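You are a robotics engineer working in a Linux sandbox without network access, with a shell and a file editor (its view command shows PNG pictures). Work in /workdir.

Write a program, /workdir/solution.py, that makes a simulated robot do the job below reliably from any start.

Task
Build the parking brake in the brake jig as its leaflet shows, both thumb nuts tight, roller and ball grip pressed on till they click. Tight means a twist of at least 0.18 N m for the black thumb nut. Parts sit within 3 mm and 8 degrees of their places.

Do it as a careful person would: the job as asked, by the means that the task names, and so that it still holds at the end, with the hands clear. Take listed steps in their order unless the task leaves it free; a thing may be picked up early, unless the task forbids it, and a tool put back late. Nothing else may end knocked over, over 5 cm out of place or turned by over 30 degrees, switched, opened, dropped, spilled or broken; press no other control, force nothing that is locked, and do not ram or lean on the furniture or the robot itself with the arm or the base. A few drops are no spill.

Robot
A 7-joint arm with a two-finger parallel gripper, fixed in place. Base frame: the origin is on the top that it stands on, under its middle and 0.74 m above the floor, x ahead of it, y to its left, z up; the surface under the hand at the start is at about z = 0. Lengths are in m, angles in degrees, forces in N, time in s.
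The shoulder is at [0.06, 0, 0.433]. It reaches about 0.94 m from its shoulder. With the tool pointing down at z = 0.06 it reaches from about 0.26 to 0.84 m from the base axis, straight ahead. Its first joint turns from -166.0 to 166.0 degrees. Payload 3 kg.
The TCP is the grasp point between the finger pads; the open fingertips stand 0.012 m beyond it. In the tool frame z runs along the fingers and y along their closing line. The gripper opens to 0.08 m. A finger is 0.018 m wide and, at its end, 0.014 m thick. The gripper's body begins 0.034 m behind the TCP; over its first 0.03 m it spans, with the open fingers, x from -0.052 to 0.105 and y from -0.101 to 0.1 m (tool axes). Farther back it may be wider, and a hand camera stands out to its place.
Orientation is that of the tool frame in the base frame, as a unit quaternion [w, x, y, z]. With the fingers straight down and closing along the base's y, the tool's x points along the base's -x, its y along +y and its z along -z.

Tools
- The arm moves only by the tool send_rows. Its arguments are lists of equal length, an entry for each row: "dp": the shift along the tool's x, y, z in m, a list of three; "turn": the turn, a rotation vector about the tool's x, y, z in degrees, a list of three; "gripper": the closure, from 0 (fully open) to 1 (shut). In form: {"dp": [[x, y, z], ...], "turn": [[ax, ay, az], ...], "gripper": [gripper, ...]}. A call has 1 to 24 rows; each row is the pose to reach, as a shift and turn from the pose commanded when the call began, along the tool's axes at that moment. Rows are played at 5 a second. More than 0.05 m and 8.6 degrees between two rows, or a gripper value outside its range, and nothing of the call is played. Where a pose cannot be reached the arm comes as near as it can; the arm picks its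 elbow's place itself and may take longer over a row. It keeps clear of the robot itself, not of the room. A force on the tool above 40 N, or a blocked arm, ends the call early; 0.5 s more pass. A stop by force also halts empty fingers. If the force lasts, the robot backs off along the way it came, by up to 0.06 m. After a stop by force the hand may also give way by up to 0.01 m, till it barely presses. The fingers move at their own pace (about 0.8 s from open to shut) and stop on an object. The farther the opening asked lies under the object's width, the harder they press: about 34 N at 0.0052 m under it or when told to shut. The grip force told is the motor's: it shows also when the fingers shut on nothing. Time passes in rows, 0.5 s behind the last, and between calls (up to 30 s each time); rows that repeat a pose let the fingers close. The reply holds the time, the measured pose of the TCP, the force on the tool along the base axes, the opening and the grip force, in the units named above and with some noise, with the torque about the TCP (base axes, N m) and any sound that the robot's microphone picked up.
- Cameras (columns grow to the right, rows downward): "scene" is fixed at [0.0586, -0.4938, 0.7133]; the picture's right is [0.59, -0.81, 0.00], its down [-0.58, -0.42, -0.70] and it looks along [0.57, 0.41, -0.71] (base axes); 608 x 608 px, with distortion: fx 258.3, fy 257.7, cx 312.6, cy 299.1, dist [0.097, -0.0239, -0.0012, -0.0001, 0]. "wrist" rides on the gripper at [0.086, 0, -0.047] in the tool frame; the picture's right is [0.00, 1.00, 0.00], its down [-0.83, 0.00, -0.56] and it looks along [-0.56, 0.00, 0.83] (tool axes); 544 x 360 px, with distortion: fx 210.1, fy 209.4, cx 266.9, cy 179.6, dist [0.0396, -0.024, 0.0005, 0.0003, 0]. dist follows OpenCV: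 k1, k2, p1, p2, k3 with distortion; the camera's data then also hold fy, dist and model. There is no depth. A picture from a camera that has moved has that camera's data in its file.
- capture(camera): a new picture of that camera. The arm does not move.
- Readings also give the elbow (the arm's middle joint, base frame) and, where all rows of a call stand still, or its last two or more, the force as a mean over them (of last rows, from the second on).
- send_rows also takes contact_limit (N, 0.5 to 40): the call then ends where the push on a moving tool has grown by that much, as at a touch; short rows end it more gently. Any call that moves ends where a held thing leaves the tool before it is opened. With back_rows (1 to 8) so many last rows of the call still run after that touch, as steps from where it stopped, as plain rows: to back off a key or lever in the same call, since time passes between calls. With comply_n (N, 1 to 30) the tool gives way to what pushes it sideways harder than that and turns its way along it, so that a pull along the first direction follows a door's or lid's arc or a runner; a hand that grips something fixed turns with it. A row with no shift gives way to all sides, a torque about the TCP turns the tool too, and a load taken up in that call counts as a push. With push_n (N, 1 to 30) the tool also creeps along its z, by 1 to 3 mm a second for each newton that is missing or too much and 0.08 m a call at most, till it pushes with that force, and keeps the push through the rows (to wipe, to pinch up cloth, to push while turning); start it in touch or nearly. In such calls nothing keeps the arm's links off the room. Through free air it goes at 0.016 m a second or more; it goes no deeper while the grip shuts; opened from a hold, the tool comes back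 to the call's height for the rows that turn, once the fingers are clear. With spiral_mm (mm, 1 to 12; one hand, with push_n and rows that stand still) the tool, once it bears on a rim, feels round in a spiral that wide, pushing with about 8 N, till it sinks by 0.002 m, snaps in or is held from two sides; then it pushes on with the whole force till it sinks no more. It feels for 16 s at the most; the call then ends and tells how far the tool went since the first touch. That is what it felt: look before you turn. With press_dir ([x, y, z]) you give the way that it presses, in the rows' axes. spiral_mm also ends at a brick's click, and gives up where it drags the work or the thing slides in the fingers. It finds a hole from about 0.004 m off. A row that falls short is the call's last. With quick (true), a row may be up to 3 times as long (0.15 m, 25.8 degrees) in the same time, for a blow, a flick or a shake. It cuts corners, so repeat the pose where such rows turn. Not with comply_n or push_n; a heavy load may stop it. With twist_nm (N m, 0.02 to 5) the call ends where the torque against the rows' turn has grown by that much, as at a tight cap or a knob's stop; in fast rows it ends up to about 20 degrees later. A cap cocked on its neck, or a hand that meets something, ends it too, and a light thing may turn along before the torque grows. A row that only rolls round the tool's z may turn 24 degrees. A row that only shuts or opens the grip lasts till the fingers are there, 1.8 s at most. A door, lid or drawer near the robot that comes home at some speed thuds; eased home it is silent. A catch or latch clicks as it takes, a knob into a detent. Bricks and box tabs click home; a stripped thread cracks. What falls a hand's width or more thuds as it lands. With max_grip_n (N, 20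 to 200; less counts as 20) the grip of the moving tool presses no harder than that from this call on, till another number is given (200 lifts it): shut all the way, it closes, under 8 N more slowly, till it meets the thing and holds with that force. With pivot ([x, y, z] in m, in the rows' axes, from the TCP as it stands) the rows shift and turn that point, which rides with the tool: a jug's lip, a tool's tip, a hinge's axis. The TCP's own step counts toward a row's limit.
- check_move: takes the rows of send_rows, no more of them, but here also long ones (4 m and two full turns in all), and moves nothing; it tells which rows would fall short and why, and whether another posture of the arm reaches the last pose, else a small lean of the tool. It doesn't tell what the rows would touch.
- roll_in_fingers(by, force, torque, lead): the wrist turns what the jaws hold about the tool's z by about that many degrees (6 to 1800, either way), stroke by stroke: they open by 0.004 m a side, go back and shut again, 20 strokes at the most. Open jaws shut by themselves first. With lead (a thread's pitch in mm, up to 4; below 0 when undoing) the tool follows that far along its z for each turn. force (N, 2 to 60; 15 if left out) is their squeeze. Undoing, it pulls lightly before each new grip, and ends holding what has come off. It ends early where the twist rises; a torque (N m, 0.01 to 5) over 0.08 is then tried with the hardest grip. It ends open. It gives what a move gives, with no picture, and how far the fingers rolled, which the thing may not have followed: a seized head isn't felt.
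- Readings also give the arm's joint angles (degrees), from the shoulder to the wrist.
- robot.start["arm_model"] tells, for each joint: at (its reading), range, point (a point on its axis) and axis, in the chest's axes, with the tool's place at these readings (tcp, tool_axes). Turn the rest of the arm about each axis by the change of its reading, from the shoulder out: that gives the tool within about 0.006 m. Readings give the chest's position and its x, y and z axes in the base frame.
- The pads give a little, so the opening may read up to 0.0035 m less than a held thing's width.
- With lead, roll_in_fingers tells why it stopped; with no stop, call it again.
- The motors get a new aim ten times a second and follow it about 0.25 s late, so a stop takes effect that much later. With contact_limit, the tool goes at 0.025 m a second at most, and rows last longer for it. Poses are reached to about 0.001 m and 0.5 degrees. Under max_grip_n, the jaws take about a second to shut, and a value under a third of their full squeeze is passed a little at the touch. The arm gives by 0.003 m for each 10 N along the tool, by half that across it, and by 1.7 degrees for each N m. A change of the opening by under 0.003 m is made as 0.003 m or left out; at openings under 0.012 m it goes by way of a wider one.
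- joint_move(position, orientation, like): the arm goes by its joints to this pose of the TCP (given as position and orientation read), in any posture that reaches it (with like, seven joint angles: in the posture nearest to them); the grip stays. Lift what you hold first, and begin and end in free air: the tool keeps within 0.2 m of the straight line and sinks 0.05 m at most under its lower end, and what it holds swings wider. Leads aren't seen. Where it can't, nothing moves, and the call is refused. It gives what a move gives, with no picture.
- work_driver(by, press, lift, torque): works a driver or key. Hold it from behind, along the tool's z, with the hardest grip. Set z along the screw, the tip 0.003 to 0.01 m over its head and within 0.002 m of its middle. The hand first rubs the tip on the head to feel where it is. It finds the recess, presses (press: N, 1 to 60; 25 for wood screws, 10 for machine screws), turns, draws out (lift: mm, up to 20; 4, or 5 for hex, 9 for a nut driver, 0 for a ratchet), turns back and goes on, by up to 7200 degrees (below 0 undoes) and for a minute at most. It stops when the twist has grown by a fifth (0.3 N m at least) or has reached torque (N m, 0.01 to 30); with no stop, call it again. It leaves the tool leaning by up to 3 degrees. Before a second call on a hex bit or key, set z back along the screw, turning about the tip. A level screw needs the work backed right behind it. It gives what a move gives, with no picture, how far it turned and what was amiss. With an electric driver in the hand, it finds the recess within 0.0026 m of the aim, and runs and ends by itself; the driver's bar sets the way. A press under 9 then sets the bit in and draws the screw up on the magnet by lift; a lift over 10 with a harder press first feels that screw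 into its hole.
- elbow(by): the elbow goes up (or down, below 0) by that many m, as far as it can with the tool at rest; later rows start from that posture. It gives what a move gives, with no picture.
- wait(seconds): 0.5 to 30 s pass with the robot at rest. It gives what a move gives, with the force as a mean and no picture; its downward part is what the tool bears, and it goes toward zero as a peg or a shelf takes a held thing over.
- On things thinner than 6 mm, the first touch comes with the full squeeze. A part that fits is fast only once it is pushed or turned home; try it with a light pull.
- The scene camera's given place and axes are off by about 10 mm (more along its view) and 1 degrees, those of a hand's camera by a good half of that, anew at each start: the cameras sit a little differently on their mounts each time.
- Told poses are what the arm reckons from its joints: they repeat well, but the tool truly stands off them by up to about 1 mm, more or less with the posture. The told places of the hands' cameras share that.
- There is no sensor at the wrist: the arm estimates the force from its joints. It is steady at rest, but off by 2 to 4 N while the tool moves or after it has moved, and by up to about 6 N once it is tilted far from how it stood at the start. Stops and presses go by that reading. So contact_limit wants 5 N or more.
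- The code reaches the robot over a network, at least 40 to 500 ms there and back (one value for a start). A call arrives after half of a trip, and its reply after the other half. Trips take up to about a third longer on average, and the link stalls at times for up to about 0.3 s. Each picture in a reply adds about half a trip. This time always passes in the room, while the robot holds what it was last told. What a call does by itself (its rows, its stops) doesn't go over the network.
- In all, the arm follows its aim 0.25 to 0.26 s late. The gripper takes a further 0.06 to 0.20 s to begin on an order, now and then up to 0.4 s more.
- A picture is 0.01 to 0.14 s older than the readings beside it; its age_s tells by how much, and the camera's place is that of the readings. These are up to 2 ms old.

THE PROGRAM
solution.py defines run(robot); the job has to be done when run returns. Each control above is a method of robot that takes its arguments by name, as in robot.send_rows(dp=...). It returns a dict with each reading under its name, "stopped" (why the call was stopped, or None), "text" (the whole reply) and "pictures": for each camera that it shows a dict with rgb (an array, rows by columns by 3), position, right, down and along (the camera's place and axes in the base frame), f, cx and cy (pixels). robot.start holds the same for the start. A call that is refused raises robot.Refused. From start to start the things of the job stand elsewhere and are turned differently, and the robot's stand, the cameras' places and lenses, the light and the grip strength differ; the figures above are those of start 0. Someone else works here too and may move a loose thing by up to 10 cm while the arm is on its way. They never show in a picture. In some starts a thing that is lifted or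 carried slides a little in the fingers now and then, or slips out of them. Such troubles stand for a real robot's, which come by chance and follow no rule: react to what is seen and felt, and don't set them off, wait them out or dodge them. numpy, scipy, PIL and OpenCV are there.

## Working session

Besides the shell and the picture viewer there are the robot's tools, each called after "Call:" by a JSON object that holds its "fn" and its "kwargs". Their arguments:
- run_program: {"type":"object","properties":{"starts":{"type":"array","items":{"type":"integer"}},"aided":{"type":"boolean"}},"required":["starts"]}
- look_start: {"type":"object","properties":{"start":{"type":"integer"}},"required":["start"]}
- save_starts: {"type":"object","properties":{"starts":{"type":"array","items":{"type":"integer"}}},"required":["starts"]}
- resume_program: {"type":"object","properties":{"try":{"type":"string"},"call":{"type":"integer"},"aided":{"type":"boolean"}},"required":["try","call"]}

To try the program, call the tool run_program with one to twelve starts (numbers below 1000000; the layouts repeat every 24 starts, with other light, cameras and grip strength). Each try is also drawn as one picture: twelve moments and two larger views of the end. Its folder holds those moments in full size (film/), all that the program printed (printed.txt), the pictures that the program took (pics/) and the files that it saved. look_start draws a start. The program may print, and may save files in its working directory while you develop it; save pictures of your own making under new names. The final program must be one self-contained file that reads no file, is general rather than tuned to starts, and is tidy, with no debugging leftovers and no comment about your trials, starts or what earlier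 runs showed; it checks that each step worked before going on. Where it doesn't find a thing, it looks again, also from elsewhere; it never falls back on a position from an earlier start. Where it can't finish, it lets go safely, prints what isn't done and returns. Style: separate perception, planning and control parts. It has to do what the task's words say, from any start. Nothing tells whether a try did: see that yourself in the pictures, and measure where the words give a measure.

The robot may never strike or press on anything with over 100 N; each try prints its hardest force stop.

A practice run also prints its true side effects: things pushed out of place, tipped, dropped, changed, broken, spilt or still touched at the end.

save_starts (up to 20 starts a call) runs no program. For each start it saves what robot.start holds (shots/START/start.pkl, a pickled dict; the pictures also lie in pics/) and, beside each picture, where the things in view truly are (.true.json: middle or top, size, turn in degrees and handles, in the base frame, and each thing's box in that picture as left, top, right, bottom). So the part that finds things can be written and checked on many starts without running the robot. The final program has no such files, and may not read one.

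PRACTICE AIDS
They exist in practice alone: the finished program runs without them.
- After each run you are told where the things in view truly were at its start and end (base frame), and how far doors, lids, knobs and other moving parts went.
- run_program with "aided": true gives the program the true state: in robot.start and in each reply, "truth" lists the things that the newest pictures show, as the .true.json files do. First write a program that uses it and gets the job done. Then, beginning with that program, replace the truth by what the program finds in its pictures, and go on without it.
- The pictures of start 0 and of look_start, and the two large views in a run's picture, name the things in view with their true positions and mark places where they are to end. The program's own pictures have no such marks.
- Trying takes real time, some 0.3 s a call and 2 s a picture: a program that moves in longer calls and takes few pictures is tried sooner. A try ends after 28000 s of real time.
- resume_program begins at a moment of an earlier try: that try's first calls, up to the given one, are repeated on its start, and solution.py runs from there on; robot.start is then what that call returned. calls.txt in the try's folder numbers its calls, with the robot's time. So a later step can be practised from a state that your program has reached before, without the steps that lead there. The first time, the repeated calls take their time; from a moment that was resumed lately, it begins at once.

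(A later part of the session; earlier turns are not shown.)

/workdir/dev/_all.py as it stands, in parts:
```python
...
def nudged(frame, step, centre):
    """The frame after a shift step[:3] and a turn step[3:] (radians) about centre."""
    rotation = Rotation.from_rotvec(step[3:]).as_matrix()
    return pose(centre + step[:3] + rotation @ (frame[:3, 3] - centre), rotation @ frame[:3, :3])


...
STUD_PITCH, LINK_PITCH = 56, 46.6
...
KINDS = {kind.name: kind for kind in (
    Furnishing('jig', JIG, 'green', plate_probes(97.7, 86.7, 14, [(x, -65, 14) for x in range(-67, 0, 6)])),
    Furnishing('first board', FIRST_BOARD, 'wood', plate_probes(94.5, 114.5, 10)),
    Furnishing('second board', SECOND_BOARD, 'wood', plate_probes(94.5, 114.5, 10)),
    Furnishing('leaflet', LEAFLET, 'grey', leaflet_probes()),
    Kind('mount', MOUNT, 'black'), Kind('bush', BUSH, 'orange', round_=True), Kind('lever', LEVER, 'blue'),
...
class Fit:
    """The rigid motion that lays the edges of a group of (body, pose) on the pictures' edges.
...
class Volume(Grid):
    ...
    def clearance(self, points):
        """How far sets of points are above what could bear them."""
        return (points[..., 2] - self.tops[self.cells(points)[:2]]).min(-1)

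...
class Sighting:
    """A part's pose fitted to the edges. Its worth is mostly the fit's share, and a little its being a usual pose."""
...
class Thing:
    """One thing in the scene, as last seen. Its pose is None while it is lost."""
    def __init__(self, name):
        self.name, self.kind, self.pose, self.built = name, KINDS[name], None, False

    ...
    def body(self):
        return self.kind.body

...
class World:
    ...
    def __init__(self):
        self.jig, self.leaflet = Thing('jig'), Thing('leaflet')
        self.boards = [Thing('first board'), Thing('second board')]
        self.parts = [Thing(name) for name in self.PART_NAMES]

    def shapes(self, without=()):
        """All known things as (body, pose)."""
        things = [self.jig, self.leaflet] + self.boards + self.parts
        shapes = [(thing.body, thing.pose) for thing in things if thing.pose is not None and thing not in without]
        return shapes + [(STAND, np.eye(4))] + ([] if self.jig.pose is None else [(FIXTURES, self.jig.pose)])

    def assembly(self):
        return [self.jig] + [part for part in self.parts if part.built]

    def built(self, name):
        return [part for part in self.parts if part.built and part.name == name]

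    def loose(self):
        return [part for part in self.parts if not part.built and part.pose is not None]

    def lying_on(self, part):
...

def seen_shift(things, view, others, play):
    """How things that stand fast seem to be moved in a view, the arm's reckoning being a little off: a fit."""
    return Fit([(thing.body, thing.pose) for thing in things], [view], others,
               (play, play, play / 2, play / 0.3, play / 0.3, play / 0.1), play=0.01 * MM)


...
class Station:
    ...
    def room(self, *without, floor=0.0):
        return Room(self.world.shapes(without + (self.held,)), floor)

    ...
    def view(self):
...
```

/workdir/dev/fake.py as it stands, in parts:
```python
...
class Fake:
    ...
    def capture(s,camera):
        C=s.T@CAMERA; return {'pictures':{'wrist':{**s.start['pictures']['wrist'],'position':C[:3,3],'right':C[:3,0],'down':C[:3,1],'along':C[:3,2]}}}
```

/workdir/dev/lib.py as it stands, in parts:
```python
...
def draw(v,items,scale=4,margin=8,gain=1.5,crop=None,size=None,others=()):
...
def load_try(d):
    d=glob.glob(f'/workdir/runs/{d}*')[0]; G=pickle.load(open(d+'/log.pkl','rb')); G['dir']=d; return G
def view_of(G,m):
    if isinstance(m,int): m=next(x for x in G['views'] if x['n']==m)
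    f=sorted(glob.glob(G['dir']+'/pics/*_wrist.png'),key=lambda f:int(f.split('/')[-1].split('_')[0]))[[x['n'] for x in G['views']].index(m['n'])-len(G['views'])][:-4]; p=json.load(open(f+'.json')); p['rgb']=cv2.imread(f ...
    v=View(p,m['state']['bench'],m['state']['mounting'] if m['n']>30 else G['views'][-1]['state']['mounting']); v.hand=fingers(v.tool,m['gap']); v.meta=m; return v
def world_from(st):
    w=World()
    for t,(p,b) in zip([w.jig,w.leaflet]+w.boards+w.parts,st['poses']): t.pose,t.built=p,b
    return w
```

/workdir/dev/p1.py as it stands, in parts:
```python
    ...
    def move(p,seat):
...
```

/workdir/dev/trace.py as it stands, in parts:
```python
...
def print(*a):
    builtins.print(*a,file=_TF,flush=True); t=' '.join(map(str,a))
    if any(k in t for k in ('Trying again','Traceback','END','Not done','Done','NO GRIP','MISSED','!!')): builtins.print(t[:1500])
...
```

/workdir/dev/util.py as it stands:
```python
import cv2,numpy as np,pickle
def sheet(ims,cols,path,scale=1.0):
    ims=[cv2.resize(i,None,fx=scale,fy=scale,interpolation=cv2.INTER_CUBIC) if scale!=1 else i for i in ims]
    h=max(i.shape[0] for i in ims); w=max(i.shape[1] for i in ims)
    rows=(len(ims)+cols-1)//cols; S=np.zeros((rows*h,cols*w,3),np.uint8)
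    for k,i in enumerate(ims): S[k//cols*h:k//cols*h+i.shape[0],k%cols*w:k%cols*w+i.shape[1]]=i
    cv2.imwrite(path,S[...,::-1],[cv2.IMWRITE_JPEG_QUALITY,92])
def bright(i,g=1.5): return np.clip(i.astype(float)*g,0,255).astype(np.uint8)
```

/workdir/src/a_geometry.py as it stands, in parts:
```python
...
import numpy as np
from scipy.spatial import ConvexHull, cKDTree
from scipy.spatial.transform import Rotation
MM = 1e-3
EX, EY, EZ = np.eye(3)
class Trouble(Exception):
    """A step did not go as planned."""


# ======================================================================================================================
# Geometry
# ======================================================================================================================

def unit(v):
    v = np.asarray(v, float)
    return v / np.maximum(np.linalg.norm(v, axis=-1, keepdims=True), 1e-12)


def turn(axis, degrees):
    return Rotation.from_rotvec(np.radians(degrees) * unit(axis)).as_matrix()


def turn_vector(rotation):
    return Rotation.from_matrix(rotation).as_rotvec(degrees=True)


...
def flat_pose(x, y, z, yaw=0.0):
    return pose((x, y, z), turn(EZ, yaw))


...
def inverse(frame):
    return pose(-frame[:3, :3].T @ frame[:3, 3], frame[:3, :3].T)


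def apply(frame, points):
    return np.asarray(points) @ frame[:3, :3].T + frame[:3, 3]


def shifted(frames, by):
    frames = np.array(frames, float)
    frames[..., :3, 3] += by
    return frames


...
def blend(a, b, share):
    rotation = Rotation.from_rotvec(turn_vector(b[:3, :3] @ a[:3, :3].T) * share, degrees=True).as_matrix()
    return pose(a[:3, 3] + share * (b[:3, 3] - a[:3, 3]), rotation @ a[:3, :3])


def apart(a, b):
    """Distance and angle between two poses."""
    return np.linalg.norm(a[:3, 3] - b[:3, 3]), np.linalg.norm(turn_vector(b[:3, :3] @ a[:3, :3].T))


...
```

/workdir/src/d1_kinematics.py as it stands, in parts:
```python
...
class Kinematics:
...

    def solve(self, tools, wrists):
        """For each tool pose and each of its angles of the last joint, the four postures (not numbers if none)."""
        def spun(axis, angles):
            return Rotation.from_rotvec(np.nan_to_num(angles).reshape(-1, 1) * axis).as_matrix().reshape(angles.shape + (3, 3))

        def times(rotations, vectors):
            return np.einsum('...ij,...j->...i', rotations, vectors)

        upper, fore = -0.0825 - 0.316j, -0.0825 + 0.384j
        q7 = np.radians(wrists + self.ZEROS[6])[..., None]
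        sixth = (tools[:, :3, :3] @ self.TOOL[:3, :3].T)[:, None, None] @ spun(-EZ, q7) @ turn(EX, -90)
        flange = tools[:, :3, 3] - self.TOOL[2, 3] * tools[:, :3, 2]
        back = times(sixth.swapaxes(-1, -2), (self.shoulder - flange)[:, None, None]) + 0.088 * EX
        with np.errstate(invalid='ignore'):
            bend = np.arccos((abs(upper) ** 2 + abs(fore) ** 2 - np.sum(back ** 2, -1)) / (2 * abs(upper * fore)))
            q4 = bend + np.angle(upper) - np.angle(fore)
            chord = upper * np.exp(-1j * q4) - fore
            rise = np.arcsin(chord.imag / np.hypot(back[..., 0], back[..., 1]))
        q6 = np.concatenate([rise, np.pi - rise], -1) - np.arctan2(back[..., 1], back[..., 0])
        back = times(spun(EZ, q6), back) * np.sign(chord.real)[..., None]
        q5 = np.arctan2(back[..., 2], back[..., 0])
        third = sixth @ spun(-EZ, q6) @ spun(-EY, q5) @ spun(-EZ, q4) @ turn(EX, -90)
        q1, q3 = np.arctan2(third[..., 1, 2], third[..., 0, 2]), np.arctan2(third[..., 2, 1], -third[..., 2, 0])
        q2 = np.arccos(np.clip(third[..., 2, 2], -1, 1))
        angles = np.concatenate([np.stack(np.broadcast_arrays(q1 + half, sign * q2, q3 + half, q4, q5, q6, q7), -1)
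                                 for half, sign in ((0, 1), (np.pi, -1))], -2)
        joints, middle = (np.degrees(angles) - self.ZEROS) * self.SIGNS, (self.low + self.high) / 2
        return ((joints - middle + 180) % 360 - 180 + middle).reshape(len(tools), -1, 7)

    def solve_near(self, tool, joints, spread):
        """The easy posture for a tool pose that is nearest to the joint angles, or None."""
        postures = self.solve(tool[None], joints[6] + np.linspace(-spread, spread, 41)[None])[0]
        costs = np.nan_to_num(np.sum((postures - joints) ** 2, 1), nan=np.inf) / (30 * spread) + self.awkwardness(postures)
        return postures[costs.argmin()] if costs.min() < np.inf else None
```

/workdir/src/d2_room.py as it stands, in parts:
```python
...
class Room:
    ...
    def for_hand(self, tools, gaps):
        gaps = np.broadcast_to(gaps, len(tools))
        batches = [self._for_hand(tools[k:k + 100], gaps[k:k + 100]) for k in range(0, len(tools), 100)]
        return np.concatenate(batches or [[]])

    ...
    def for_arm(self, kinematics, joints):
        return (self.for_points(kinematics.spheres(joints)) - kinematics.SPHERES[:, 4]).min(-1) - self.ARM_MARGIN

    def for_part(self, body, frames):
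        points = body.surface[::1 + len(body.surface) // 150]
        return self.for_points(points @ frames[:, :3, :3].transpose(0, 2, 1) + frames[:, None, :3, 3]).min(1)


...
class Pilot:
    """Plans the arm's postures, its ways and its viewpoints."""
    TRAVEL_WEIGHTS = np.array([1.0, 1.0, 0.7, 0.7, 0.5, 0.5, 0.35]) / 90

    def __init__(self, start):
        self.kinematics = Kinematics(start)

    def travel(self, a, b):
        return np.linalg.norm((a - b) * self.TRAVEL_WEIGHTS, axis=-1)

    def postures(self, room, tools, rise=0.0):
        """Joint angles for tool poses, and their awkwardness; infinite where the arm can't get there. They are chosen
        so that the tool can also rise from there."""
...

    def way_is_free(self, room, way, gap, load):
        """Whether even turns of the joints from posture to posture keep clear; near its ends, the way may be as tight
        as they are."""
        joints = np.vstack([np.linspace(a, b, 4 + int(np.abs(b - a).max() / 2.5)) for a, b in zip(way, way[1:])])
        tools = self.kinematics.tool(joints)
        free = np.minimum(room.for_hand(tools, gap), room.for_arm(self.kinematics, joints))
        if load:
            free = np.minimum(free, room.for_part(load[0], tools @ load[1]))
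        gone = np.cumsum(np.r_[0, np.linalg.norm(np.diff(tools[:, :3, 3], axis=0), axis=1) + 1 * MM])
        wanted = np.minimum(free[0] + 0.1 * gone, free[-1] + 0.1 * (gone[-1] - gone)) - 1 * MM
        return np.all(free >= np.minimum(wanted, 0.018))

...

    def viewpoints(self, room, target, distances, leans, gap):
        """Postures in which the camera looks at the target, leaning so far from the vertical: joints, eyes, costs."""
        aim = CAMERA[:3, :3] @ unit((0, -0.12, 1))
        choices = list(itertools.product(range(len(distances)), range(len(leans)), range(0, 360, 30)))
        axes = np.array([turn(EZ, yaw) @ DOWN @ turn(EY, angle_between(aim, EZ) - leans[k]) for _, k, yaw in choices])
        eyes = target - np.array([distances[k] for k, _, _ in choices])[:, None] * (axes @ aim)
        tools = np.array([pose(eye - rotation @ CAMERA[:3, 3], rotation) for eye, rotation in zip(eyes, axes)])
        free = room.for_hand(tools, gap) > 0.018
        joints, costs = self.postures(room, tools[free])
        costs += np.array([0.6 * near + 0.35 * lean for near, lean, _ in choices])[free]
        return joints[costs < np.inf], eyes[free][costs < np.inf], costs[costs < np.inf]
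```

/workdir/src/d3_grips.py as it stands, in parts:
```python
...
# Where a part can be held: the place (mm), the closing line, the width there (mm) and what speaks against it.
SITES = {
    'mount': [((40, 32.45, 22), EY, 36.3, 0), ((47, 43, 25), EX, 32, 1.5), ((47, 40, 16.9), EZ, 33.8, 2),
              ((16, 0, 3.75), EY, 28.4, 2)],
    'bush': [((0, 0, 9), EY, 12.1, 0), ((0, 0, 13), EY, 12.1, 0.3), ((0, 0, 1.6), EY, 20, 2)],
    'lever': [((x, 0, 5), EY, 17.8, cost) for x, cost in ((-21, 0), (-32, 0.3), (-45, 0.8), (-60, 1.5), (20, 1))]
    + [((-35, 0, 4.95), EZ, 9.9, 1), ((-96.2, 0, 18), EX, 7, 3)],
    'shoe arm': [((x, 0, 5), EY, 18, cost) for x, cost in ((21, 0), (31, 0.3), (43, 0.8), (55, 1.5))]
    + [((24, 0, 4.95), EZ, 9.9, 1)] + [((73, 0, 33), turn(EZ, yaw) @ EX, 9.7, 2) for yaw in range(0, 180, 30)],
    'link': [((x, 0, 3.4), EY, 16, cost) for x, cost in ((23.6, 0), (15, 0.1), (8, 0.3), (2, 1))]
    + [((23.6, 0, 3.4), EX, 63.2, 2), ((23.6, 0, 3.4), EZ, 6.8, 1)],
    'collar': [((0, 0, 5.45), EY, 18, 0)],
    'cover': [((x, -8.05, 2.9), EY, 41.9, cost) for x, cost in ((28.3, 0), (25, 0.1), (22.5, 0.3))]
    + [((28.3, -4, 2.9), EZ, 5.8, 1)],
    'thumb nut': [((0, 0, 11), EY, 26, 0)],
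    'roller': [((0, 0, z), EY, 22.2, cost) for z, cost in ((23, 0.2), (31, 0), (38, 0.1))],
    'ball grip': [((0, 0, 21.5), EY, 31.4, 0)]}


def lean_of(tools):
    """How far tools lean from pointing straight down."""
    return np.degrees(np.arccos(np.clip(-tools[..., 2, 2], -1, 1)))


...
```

```bash
cd /workdir; cp -r src /tmp/src_ctx5; python3 - <<'E'
import re
def sub(path, old, new, count=1):
    s=open(path).read(); assert old in s, (path, old[:60]); open(path,'w').write(s.replace(old,new,count))

sub('src/a_geometry.py', "from scipy.spatial import ConvexHull, cKDTree", "from scipy.sparse.csgraph import dijkstra\nfrom scipy.spatial import ConvexHull, cKDTree")
sub('src/a_geometry.py', '''    """A step did not go as planned."""
''', '''    """A step did not go as planned."""


class Refusal(Trouble):
    """The robot did not make a move."""
''')

s=open('src/d2_room.py').read()
a=s.index("    def way_is_free"); b=s.index("    def viewpoints")
s=s[:a]+'''    def clearance(self, room, joints, gap, load):
        """The room left in some postures; load is a held body with its pose in the tool, or None."""
        tools = self.kinematics.tool(joints)
        free = np.minimum(room.for_hand(tools, gap), room.for_arm(self.kinematics, joints))
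        return np.minimum(free, room.for_part(load[0], tools @ load[1])) if load else free

    def way_is_free(self, room, start, goal, gap, load):
        """Whether an even turn of the joints keeps clear; near its ends, the way may be as tight as they are."""
        joints = np.linspace(start, goal, 4 + int(np.abs(goal - start).max() / 2.5))
        free, places = self.clearance(room, joints, gap, load), self.kinematics.tool(joints)[:, :3, 3]
        gone = np.cumsum(np.r_[0, np.linalg.norm(np.diff(places, axis=0), axis=1) + 1 * MM])
        wanted = np.minimum(free[0] + 0.1 * gone, free[-1] + 0.1 * (gone[-1] - gone)) - 1 * MM
        return np.all(free >= np.minimum(wanted, self.BERTH))

    def postures_above(self, joints):
        """Easy postures in which the tool stands higher than in this one."""
        tool = self.kinematics.tool(joints)
        outward = (tool[:3, 3] - self.kinematics.shoulder) * (1, 1, 0)
        bearing, excess = np.degrees(np.arctan2(outward[1], outward[0])), np.linalg.norm(outward) - 0.5
        lifted = [self.kinematics.solve_near(shifted(tool, rise * EZ - np.clip(excess, -rise, rise / 2) * unit(outward)),
                                             joints, 15) for rise in (0.04, 0.09, 0.17)]
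        lifted = [posture for posture in lifted if posture is not None and self.kinematics.is_easy(posture)]
        return lifted + [joints - (0, 8, 0, 0, 0, 0, 0), np.r_[bearing, 5, 0, 145, 0, 30, joints[6]],
                         np.r_[bearing, -20, 0, 140, 0, 60, joints[6]]]

    def route(self, room, start, goal, gap, load=None):
        """Postures that lead from start to goal by the shortest free way, or None."""
        if self.way_is_free(room, start, goal, gap, load):
            return [goal]
        stops = np.array([start, goal] + [posture for joints in (start, goal, (start + goal) / 2)
                                          for posture in self.postures_above(joints)])
        free = self.clearance(room, stops, gap, load)
        stops = stops[(np.arange(len(stops)) < 2) | (free > np.clip(free[:2].min() + 3 * MM, 6 * MM, self.BERTH))]
        lengths, checked = self.travel(stops[:, None], stops) + 0.2, set()
        lengths[0, 1] = np.inf
        for _ in range(45):
            before, path = dijkstra(lengths, indices=0, return_predecessors=True)[1], [1]
            while path[0] > 0:
                path.insert(0, before[path[0]])
            if path[0] < 0:
                break
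            legs = [leg for leg in zip(path, path[1:]) if leg not in checked]
            if not legs:
                return list(stops[path[1:]])
            checked.add(legs[0])
            if not self.way_is_free(room, *stops[list(legs[0])], gap, load):
                lengths[legs[0]] = lengths[legs[0][::-1]] = np.inf
        return None

'''+s[b:]
s=s.replace('''    TRAVEL_WEIGHTS = np.array([1.0, 1.0, 0.7, 0.7, 0.5, 0.5, 0.35]) / 90
''','''    TRAVEL_WEIGHTS = np.array([1.0, 1.0, 0.7, 0.7, 0.5, 0.5, 0.35]) / 90
    BERTH = 0.018
''')
s=s.replace("room.for_hand(tools, gap) > 0.018","room.for_hand(tools, gap) > self.BERTH")
s=s.replace('''        return joints[costs < np.inf], eyes[free][costs < np.inf], costs[costs < np.inf]''','''        good = (costs < np.inf) & self.kinematics.is_easy(joints)
        return joints[good], eyes[free][good], costs[good]''')
open('src/d2_room.py','w').write(s)

sub('src/d1_kinematics.py','''    def solve(self, tools, wrists):''','''    def is_easy(self, joints):
        """Whether the arm is neither folded up nor twisted."""
        return (joints[..., 3] < 161) & (np.abs(joints[..., 2]) < 45) & (np.abs(joints[..., 4]) < 95)

    def solve(self, tools, wrists):''')

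s=open('src/d3_grips.py').read()
a=s.index("SITES = {"); b=s.index("def lean_of")
s=s[:a]+'''SITES = {
    'mount': [((40, 32, 22), EY, 35.7, 0), ((46, 42, 25), EX, 31.8, 1.5), ((46, 40, 16.75), EZ, 33.5, 2),
              ((16, 0, 3.8), EY, 28, 2)],
    'bush': [((0, 0, 9), EY, 11.8, 0), ((0, 0, 12.5), EY, 11.8, 0.3), ((0, 0, 1.5), EY, 20, 2)],
    'lever': [((x, 0, 4.9), EY, 18, cost) for x, cost in ((-21, 0), (-32, 0.3), (-45, 0.8), (-60, 1.5), (20, 1))]
    + [((-35, 0, 4.9), EZ, 9.8, 1), ((-95, 0, 18), EX, 7.1, 3)],
    'shoe arm': [((x, 0, 4.9), EY, 18, cost) for x, cost in ((21, 0), (31, 0.3), (43, 0.8), (55, 1.5))]
    + [((24, 0, 4.9), EZ, 9.8, 1)] + [((72, 0, 33), turn(EZ, yaw) @ EX, 9.8, 2) for yaw in range(0, 180, 30)],
    'link': [((x, 0, 3.4), EY, 16, cost) for x, cost in ((23.3, 0), (15, 0.1), (8, 0.3), (2, 1))]
    + [((23.3, 0, 3.4), EX, 62.6, 2), ((23.3, 0, 3.4), EZ, 6.8, 1)],
    'collar': [((0, 0, 5.35), EY, 17.8, 0)],
    'cover': [((x, -8, 2.85), EY, 42, cost) for x, cost in ((28, 0), (25, 0.1), (22.5, 0.3))]
    + [((28, -4, 2.85), EZ, 5.7, 1)],
    'thumb nut': [((0, 0, 10.7), EY, 25.6, 0)],
    'roller': [((0, 0, z), EY, 22, cost) for z, cost in ((23, 0.2), (31, 0), (38, 0.1))],
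    'ball grip': [((0, 0, 21.1), EY, 31.4, 0)]}


'''+s[b:]
open('src/d3_grips.py','w').write(s)
E
cat > src/d4_seats.py <<'E'


# ======================================================================================================================
# Planning: the leaflet
# ======================================================================================================================

class Seat:
    """One step of the leaflet. place() tells where its part goes, from where the parts before it really sit. The part
    meets its pins at entry above that, and the tool may lean by so much as it puts the part there."""

    def __init__(self, name, place, entry, lean=25):
        self.name, self.place, self.entry, self.lean, self.part = name, place, entry * MM, lean, None
        self.wrist_cost = 1.0 if name == 'thumb nut' else 0.0

    @property
    def pose(self):
        return self.place()


def point_on(thing, x, y, z):
    return apply(thing.pose, np.array([x, y, z]) * MM)


def level_pose(origin, towards):
    return flat_pose(*origin, np.degrees(np.arctan2(*(towards - origin)[1::-1])))


def leaflet_steps(jig):
    """The seats in the leaflet's order."""
    def on(bearer, x, height):
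        return lambda: bearer.part.pose @ flat_pose(x * MM, 0, height * MM)

    def between_guides(stud, guides, yaw):
        return lambda: level_pose(point_on(mount.part, stud, 0, 11), point_on(jig, *guides, 0)) @ flat_pose(0, 0, 0, yaw)

    def across_pins():
        first, second = point_on(lever.part, 28, 0, 10), point_on(shoe_arm.part, 40, 0, 10)
        return level_pose((first + second) / 2, second) @ flat_pose(-LINK_PITCH / 2 * MM, 0, 0)

    def on_both_studs(name, height, lean=25):
        return [Seat(name, on(mount, stud, height), 50 - height, lean) for stud in (0, STUD_PITCH)]

    mount = Seat('mount', lambda: jig.pose @ flat_pose(-8 * MM, 5 * MM, 14 * MM), 9.2)
    lever = Seat('lever', between_guides(0, (-63.2, 51.3), 180), 39)
    shoe_arm = Seat('shoe arm', between_guides(STUD_PITCH, (58.05, -52.1), 0), 39)
    return [mount, *on_both_studs('bush', 8), lever, shoe_arm, Seat('link', across_pins, 10.5),
            *on_both_studs('collar', 22), Seat('cover', on(mount, 0, 33), 17), *on_both_studs('thumb nut', 39, 6),
            Seat('roller', on(shoe_arm, 72, 10), 36, 12), Seat('ball grip', on(lever, -95, 10), 14, 12)]
E
cat > src/e1_arm.py <<'E'


# ======================================================================================================================
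# Control: the arm
# ======================================================================================================================

class Arm:
    """The robot's calls in terms of poses. aim is the pose that the robot was last told to hold."""
    FULL_GAP = 0.08

    def __init__(self, robot):
        self.robot, self.reading = robot, robot.start
        self.aim, self.closure = self.tool, 1 - self.gap / self.FULL_GAP

    @property
    def tool(self):
        w, x, y, z = self.reading['orientation']
        return pose(self.reading['position'], Rotation.from_quat([x, y, z, w]).as_matrix())

    @property
    def joints(self):
        return np.array(self.reading['joint angles'])

    @property
    def gap(self):
        return self.reading['finger_gap']

    @property
    def force(self):
        return np.array(self.reading['force'])

    def call(self, name, **arguments):
        """Makes a call; tells why it was stopped, or None."""
        try:
            self.reading = getattr(self.robot, name)(**arguments)
        except self.robot.Refused as refusal:
            raise Refusal(f'the robot refused a move ({refusal})') from refusal
        return self.reading['stopped']

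    def picture(self):
        return self.robot.capture(camera='wrist')['pictures']['wrist']

    def rest(self, seconds=0.5):
        self.call('wait', seconds=seconds)

    def rows(self, tools, **options):
        """Plays up to 24 poses of the tool that lie on a line; tells whether the call was stopped."""
        start, steps = self.aim, inverse(self.aim) @ np.asarray(tools)
        stopped = self.call('send_rows', dp=steps[:, :3, 3].tolist(), turn=turn_vector(steps[:, :3, :3]).tolist(),
                            gripper=[self.closure] * len(steps), **options)
        way, gone = (frame[:3, 3] - start[:3, 3] for frame in (tools[-1], self.tool))
        self.aim = blend(start, tools[-1], np.clip(gone @ way / max(way @ way, 1e-9), 0, 1)) if stopped else tools[-1]
        if 'the measured one' in self.reading['text']:
            self.aim = self.tool
        return bool(stopped)

    def line(self, target, step=0.015, **options):
        """Moves the tool along a straight line, step by step; tells whether it was stopped on the way."""
        distance, angle = apart(self.aim, target)
        count = int(np.ceil(max(distance / step, angle / 5, 1)))
        tools = [blend(self.aim, target, k / count) for k in range(1, count + 1)]
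        return any(self.rows(tools[k:k + 24], **options) for k in range(0, count, 24))

    def set_gap(self, gap):
        self.closure = float(np.clip(1 - gap / self.FULL_GAP, 0, 1))
        self.rows([self.aim])

    def swing(self, tool, joints):
        x, y, z, w = Rotation.from_matrix(tool[:3, :3]).as_quat().tolist()
        stopped = self.call('joint_move', position=tool[:3, 3].tolist(), orientation=[w, x, y, z], like=joints.tolist())
        self.aim = self.tool if stopped else tool
        if stopped:
            raise Trouble('the arm was stopped on its way')

    def roll(self, **options):
        """Turns what the fingers hold about the tool's z, and ends open; tells why it stopped, or None."""
        stopped = self.call('roll_in_fingers', **options)
        self.aim, self.closure = self.tool, float(np.clip(1 - self.gap / self.FULL_GAP, 0, 1))
        return stopped

    def ease(self):
        """Gives way until the tool hardly presses any more."""
        strain = self.tool[:3, 3] - self.aim[:3, 3]
        if np.linalg.norm(strain) > 1 * MM:
            self.rows([shifted(self.aim, strain)])
E
```

```text
(no output)
```

```bash
cd /workdir; git mv 2>/dev/null; mv src/d4_seats.py src/b2_seats.py; mv src/b_shapes.py src/b1_shapes.py; python3 - <<'E'
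def sub(path, old, new, count=1):
    s=open(path).read(); assert old in s, (path, old[:60]); open(path,'w').write(s.replace(old,new,count))
sub('src/b2_seats.py','# Planning: the leaflet','# The leaflet')
sub('src/c3_world.py',"        self.name, self.kind, self.pose, self.built = name, KINDS[name], None, False","        self.name, self.kind, self.pose = name, KINDS[name], None")
sub('src/c3_world.py',"        self.parts = [Thing(name) for name in self.PART_NAMES]\n","        self.parts, self.seats = [Thing(name) for name in self.PART_NAMES], leaflet_steps(self.jig)\n")
sub('src/c3_world.py','''        return [self.jig] + [part for part in self.parts if part.built]

    def built(self, name):
        return [part for part in self.parts if part.built and part.name == name]

    def loose(self):
        return [part for part in self.parts if not part.built and part.pose is not None]
''','''        return [self.jig] + [seat.part for seat in self.seats if seat.part]

    def loose(self):
        return [part for part in self.parts if part not in self.assembly() and part.pose is not None]
''')
s=open('src/c4_checks.py').read()
a=s.index("def seen_shift")
s=s[:a]+'''def register(view, things, others):
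    """Corrects a view's pose by things that stand fast, the arm's reckoning being a little off. Gives the motion from
    where things are to where the arm reckons them."""
    motion = Fit([(thing.body, thing.pose) for thing in things], [view], others,
                 (1.5 * MM, 1.5 * MM, 0.8 * MM, 0.005, 0.005, 0.015), play=0.01 * MM).motion
    view.pose = inverse(motion) @ view.pose
    return motion


def seen_in_place(body, frame, views, others, play, yaws=(0,)):
    """The pose of a part that lies level and may have shifted by about play, or turned by one of the yaws."""
    fits = [Fit([(body, frame @ flat_pose(0, 0, 0, yaw))], views, others,
                (play, play, 1e-6, 1e-6, 1e-6, play / 0.04), play=0.2 * MM) for yaw in yaws]
    return max(fits, key=lambda fit: fit.share * (1.08 if fit is fits[0] else 1)).pose


def follow_assembly(world, views, others, disturbed):
    """Notes where the built parts sit now. The mount and its two arms have some play; the others ride on them."""
    seats = [seat for seat in world.seats if seat.part]
    for seat, offset in [(seat, inverse(seat.pose) @ seat.part.pose) for seat in seats]:
        part = seat.part
        part.pose = seat.pose @ offset
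        if part.name in ('mount', 'lever', 'shoe arm'):
            rest = [(thing.body, thing.pose) for thing in world.assembly() if thing is not part] + others
            yaws = (0, -3, 3, 6, 9) if disturbed and part.name == 'mount' and len(seats) < 6 else (0,)
            part.pose = seen_in_place(part.body, part.pose, views, rest, (1 if disturbed else 0.4) * MM, yaws)


def seen_in_hand(kind, view, held_at):
    """The fit of a part between the fingers, and whether it has swung there. One view can't tell a slide along the
    fingers from one across them; it is taken for the first, as the part's weight pulls that way."""
    def best(slides, swings, slack):
        starts = [view.tool @ nudged(held_at, np.r_[x * MM, 0, z * MM, 0, swing, 0], 0.003 * EZ)
                  for x, z in slides for swing in swings]
        return max((Fit([(kind.body, start)], [view], (), slack, axes=view.tool[:3, :3],
                        centre=apply(view.tool, 0.003 * EZ), play=0.01 * MM) for start in starts), key=lambda fit: fit.share)

    tight = (0.1 * MM, 0.5 * MM, 1.5 * MM) + (0.1 * kind.body.radius,) * 3
    stayed, slid = best([(0, 0)], [0], tight), best([(0, z) for z in (-3, 3, 6, 9)], [0], tight)
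    swung = best([(0, 0), (0, 5), (-4, 0), (4, 2)], (-0.25, -0.08, 0.08, 0.25), (3 * MM, 1 * MM, 3 * MM, 0.02, 0.08, 0.02))
    fit = max((stayed, 1), (slid, 0.9), (swung, 0.78), key=lambda pair: (pair[0].share + 0.1) * pair[1])[0]
    return fit, fit is swung
'''
open('src/c4_checks.py','w').write(s)
sub('dev/lib.py','''    for t,(p,b) in zip([w.jig,w.leaflet]+w.boards+w.parts,st['poses']): t.pose,t.built=p,b
''','''    for t,p in zip([w.jig,w.leaflet]+w.boards+w.parts,st['poses']): t.pose=p[0] if isinstance(p,tuple) else p
    for seat,k in zip(w.seats,st.get('seats',())): seat.part=None if k is None else w.parts[k]
''')
E
cd dev; cat > t30.py <<'E'
from lib import *
import _all
G=load_try('015_start12'); kind=KINDS['bush']; ims=[]
for shiny in (True,False):
  kind.body.shiny=shiny
  for ns in ((257,261,264),(293,297,300,303,306)):
    H0=view_of(G,ns[0]).meta['state']['held_at'].copy(); H0[1,3]=0
    for n in ns:
        v=view_of(G,n); v.pose=v.told@pickle.load(open('ba1.pkl','rb'))['015_start12'][0] if 0 else v.pose
        f,sw=seen_in_hand(kind,v,H0); d=inverse(v.tool)@f.pose
        print(shiny,n,f'{f.share:.2f}',sw,(d[:3,3]-H0[:3,3])*1000,turn_vector(d[:3,:3]@H0[:3,:3].T))
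        ims.append(draw(v,[(kind.body,f.pose)],size=230,others=()))
sheet(ims,8,'v/a.png')
E
OMP_NUM_THREADS=1 python3 t30.py
```

```text
True 257 0.34 False [ 0.    0.17 -2.29] [ 0.  0. -0.]
True 261 0.46 False [ 0.    0.15 -2.53] [-0.  0. -0.]
True 264 0.39 True [ 1.64  0.15 -2.39] [-0.14  7.45 -0.  ]
True 293 0.36 False [ 0.01  0.09 -0.88] [-0.  0.  0.]
True 297 0.33 True [ 1.82  0.39 -3.35] [-0.13 -5.67  0.01]
True 300 0.38 True [ 3.26  0.4  -3.91] [-0.16 -1.71  0.04]
True 303 0.35 True [ 3.55  0.16 -4.07] [ 0.01 -1.28 -0.02]
True 306 0.33 True [ 3.51  0.2  -4.03] [-0.02 -0.71  0.  ]
False 257 0.42 False [-0.02  0.14 -2.07] [ 0. -0. -0.]
False 261 0.67 False [ 0.    0.11 -2.42] [-0.  0. -0.]
False 264 0.47 False [-0.    0.09 -2.39] [-0.  0.  0.]
False 293 0.62 False [-0.04  0.12 -3.37] [ 0. -0.  0.]
False 297 0.46 False [-0.02  0.21 -3.4 ] [0. 0. 0.]
False 300 0.52 True [-2.86  0.17 -0.48] [-0.11  5.21 -0.01]
False 303 0.53 True [-2.6   0.26 -0.61] [-0.15  5.05 -0.01]
False 306 0.48 True [-2.92  0.17 -0.44] [-0.17  5.12  0.  ]
```

View /workdir/dev/v/a.png

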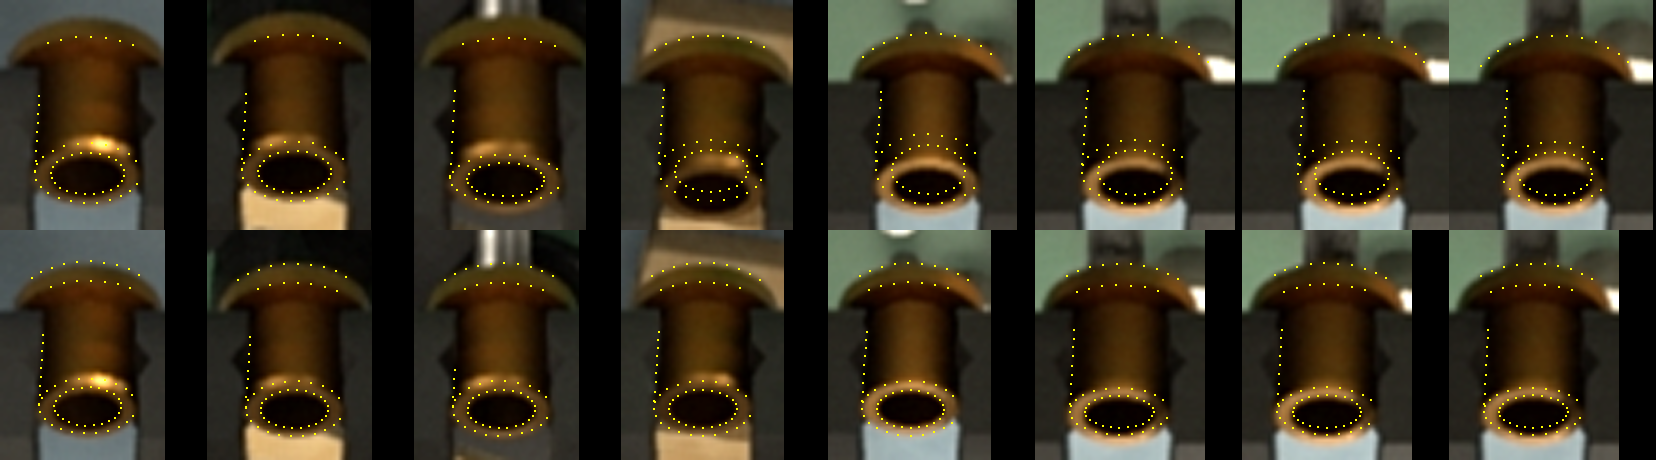

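```bash
cd /workdir/dev; cat > t31.py <<'E'
from lib import *
G=load_try('015_start12'); ims=[]
for n in (257,261,264,293,297,300,303,306):
    v=view_of(G,n); im=cv2.resize(bright(v.rgb[255:335,232:302],1.8),None,fx=5,fy=5,interpolation=cv2.INTER_CUBIC); im[::50,::4]=(0,255,255); ims.append(im)
sheet(ims,4,'v/a.png')
E
OMP_NUM_THREADS=1 python3 t31.py
```

```text
(no output)
```

View /workdir/dev/v/a.png

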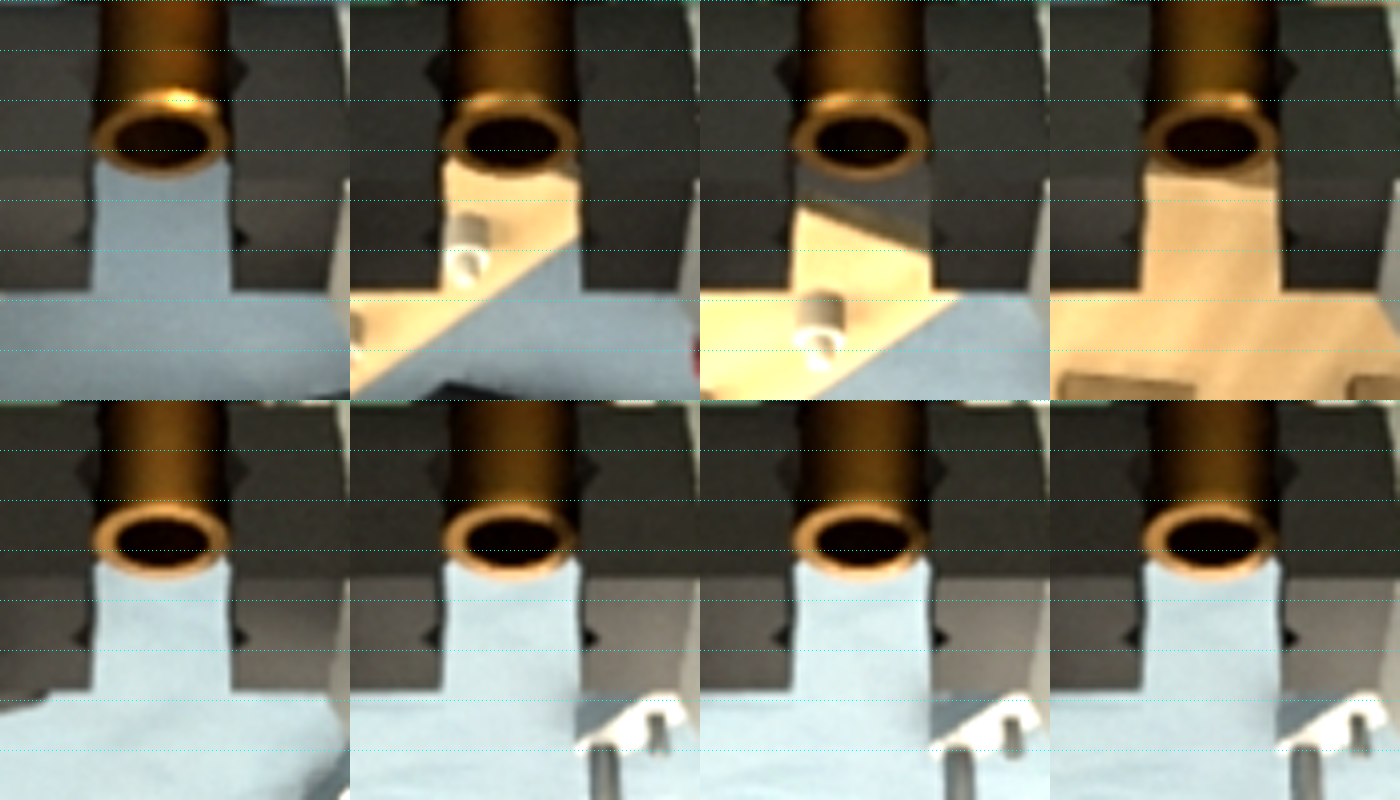

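```bash
cd /workdir/dev; cat ba.py | head -60; cat > t32.py <<'E'
from lib import *
G=load_try('015_start12'); kind=KINDS['bush']
ms=[m for m in G['views'] if any('bush' in t for t in m['tags']) and m['n']<292 and m['gap']>.015]
for grp in ([m for m in ms if m['n']<256],[m for m in ms if 273<m['n']]):
  vs=[view_of(G,m) for m in grp]; w=world_from(grp[-1]['state']); c=vs[-1].tool[:3,3]
  p=min([p for p in w.parts if p.name=='bush'],key=lambda p:np.linalg.norm(p.centre-c))
  for shiny in (True,False):
    kind.body.shiny=shiny
    s=Sighting(kind,p.pose,vs,w.shapes([p]),True); print(len(vs),shiny,round(s.worth,2),s.pose[:3,3]*1000,[np.round(Fit([(kind.body,s.pose)],[v],(),reaches=()).share,2) for v in vs])
E
OMP_NUM_THREADS=1 python3 t32.py
```

```text
"""bundle adjustment of shapes over many starts"""
from lib import *
from scipy.spatial import cKDTree
SHINY=[False]
def load_all():
    S={}
    for s in (57,63,65,67,71,74,75,79,82):
        J,vs,n,L=survey2(s); _,W=pickle.load(open(f'/workdir/dev/w{s}.pkl','rb'))
        S[s]=dict(J=J,X=inverse(vs[0].told)@vs[0].pose,views=vs[1:],W=[[n_,T] for n_,T in W],truth=truth_of(L))
    for name in ('014_start5','015_start12'):
        G=load_try(name); n0=min(G['states']); st=G['states'][n0]; w=world_from(st)
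        vs=[view_of(G,m) for m in G['views'] if m['n']<=n0][1:]
        for v in vs: v.pose=v.told@st['mounting']
        S[name]=dict(J=w.jig.pose,X=st['mounting'],views=vs,W=[[t.name,t.pose] for t in [w.leaflet]+w.boards+w.parts if t.pose is not None],truth=truth_of([dict(truth=m['truth']) for m in G['views'] if m['n']<=n0]))
    return S
def derivs(make,dims,free):
    so=make(dims); body=Body(so,surface_step=.05,shiny=SHINY[0]); D=[]
    for k in free:
        s2=make({**dims,k:dims[k]+0.02}); disp=np.zeros_like(body.edge_points)
        for j,(a,b) in enumerate(zip(so,s2)):
            sel=body.edge_solid==j
            if not sel.any() or (a.corners.shape==b.corners.shape and np.allclose(a.corners,b.corners,atol=1e-9)): continue
            N=body.edge_normals[sel]; P=body.edge_points[sel]; off=np.zeros((len(P),2))
            for f in (0,1):
                pl=b.planes[(N[:,f]@b.planes[:,:3].T).argmax(1)]; off[:,f]=-((P*pl[:,:3]).sum(1)+pl[:,3])
                pl=a.planes[(N[:,f]@a.planes[:,:3].T).argmax(1)]; off[:,f]+=((P*pl[:,:3]).sum(1)+pl[:,3])
            disp[sel]=np.einsum('nij,nj->ni',np.linalg.pinv(N),off)/0.02
        D.append(disp)
    return body,np.stack(D,1)
def bundle(make,dims,free,groups,cal,reaches=(2,1.5,1,1,1),dsig=1.5,maxd=.42,swell=None):
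    """groups: dict(T,S(start dict),slack,others). cal: also mounting and principal point"""
    dims=dict(dims); nf=len(free); n=nf+3+12*len(groups); acc=np.zeros(n); plays={}
    sig=np.r_[[dsig]*nf,0.3 if swell is None else 1e-6,[1e-9]*2,np.concatenate([np.r_[g['slack'],[.01 if cal else 1e-9]*6] for g in groups])]; L=np.diag(sig**-2.); Lp=np.diag(np.array([.35e-3]*3+[.7e-3]*3)**-2.)
    acc0=np.zeros(n); acc[nf]=acc0[nf]=swell or 0
    for reach in reaches:
        body,D=derivs(make,dims,free); tree=cKDTree(body.edge_points); H=L.copy(); b=-L@(acc-acc0); back=[]; ss=np.zeros(2)
        for j,g in enumerate(groups):
            T=g['T']; c=apply(T,body.centre); idx=np.r_[0:nf+3,nf+3+12*j:nf+15+12*j]
            for i,v in enumerate(g['S']['views']):
                if np.linalg.norm(v.eye-c)>maxd: continue
                p=plays.get((j,i),np.zeros(6)); v.pose=nudged(v.told@g['S']['X'],p,c); v.centre0=getattr(v,'centre0',v.centre)
                if cal: v.centre=v.centre0+acc[nf+1:nf+3]*v.focal
                o=Outline(v,body,T,g['others'],900)
                if o.shown<.3: continue
                P,A,d,w,_=o.match(T,reach); Lc=apply(inverse(v.pose),P); Ac=A@v.pose[:3,:3]; sw=(o.contour|o.rim)*1.; d=d-sw*acc[nf]
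                Jp=-motion_rates(P,A,c); Jm=np.c_[np.einsum('nfi,ni->nf',D[tree.query(o.points)[1]],A@T[:3,:3]),sw,Ac[:,:2]*Lc[:,2:],-Jp,-Ac,-np.cross(Lc,Ac)]
                Hp=Jp.T@(Jp*w[:,None])+Lp; bp=Jp.T@(w*d)-Lp@p; C=Jm.T@(Jp*w[:,None]); Hi=np.linalg.inv(Hp)
                H[np.ix_(idx,idx)]+=Jm.T@(Jm*w[:,None])-C@Hi@C.T; b[idx]+=Jm.T@(w*d)-C@Hi@bp; back.append(((j,i),p,Hi,bp,C,idx)); ss+=(w@d**2,w.sum())
        st=np.linalg.solve(H,b); acc+=st
        for key,p,Hi,bp,C,idx in back: plays[key]=p+Hi@(bp-C.T@st[idx])
        for k,x in zip(free,st): dims[k]+=x
        for j,g in enumerate(groups):
            x=st[nf+3+12*j:nf+15+12*j]; g['T']=nudged(g['T'],x[:6],apply(g['T'],body.centre))
            if cal: g['S']['X']=g['S']['X']@nudged(np.eye(4),x[6:],np.zeros(3))
    for g in groups:
        for v in g['S']['views']: v.pose=v.told@g['S']['X']
    Pl=np.array(list(plays.values()))
    print(f'{len(plays)} views rms {(ss[0]/ss[1])**.5:.3f} swell {acc[nf]:.2f} pp(px) {acc[nf+1:nf+3]*210} play rms {Pl.std(0)*1000}'); print('   ',{k:round(float(dims[k]),2) for k in free},flush=True)
    return dims
def others_of(S,skip=None):
4 True 0.53 [318.97 444.16  -0.21] [np.float64(0.44), np.float64(0.49), np.float64(0.45), np.float64(0.43)]
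4 False 0.6 [318.52 444.29   0.26] [np.float64(0.54), np.float64(0.53), np.float64(0.47), np.float64(0.47)]
4 True 0.52 [310.09 325.5   -0.62] [np.float64(0.36), np.float64(0.51), np.float64(0.42), np.float64(0.35)]
4 False 0.57 [310.01 325.31   0.03] [np.float64(0.39), np.float64(0.56), np.float64(0.45), np.float64(0.32)]
```

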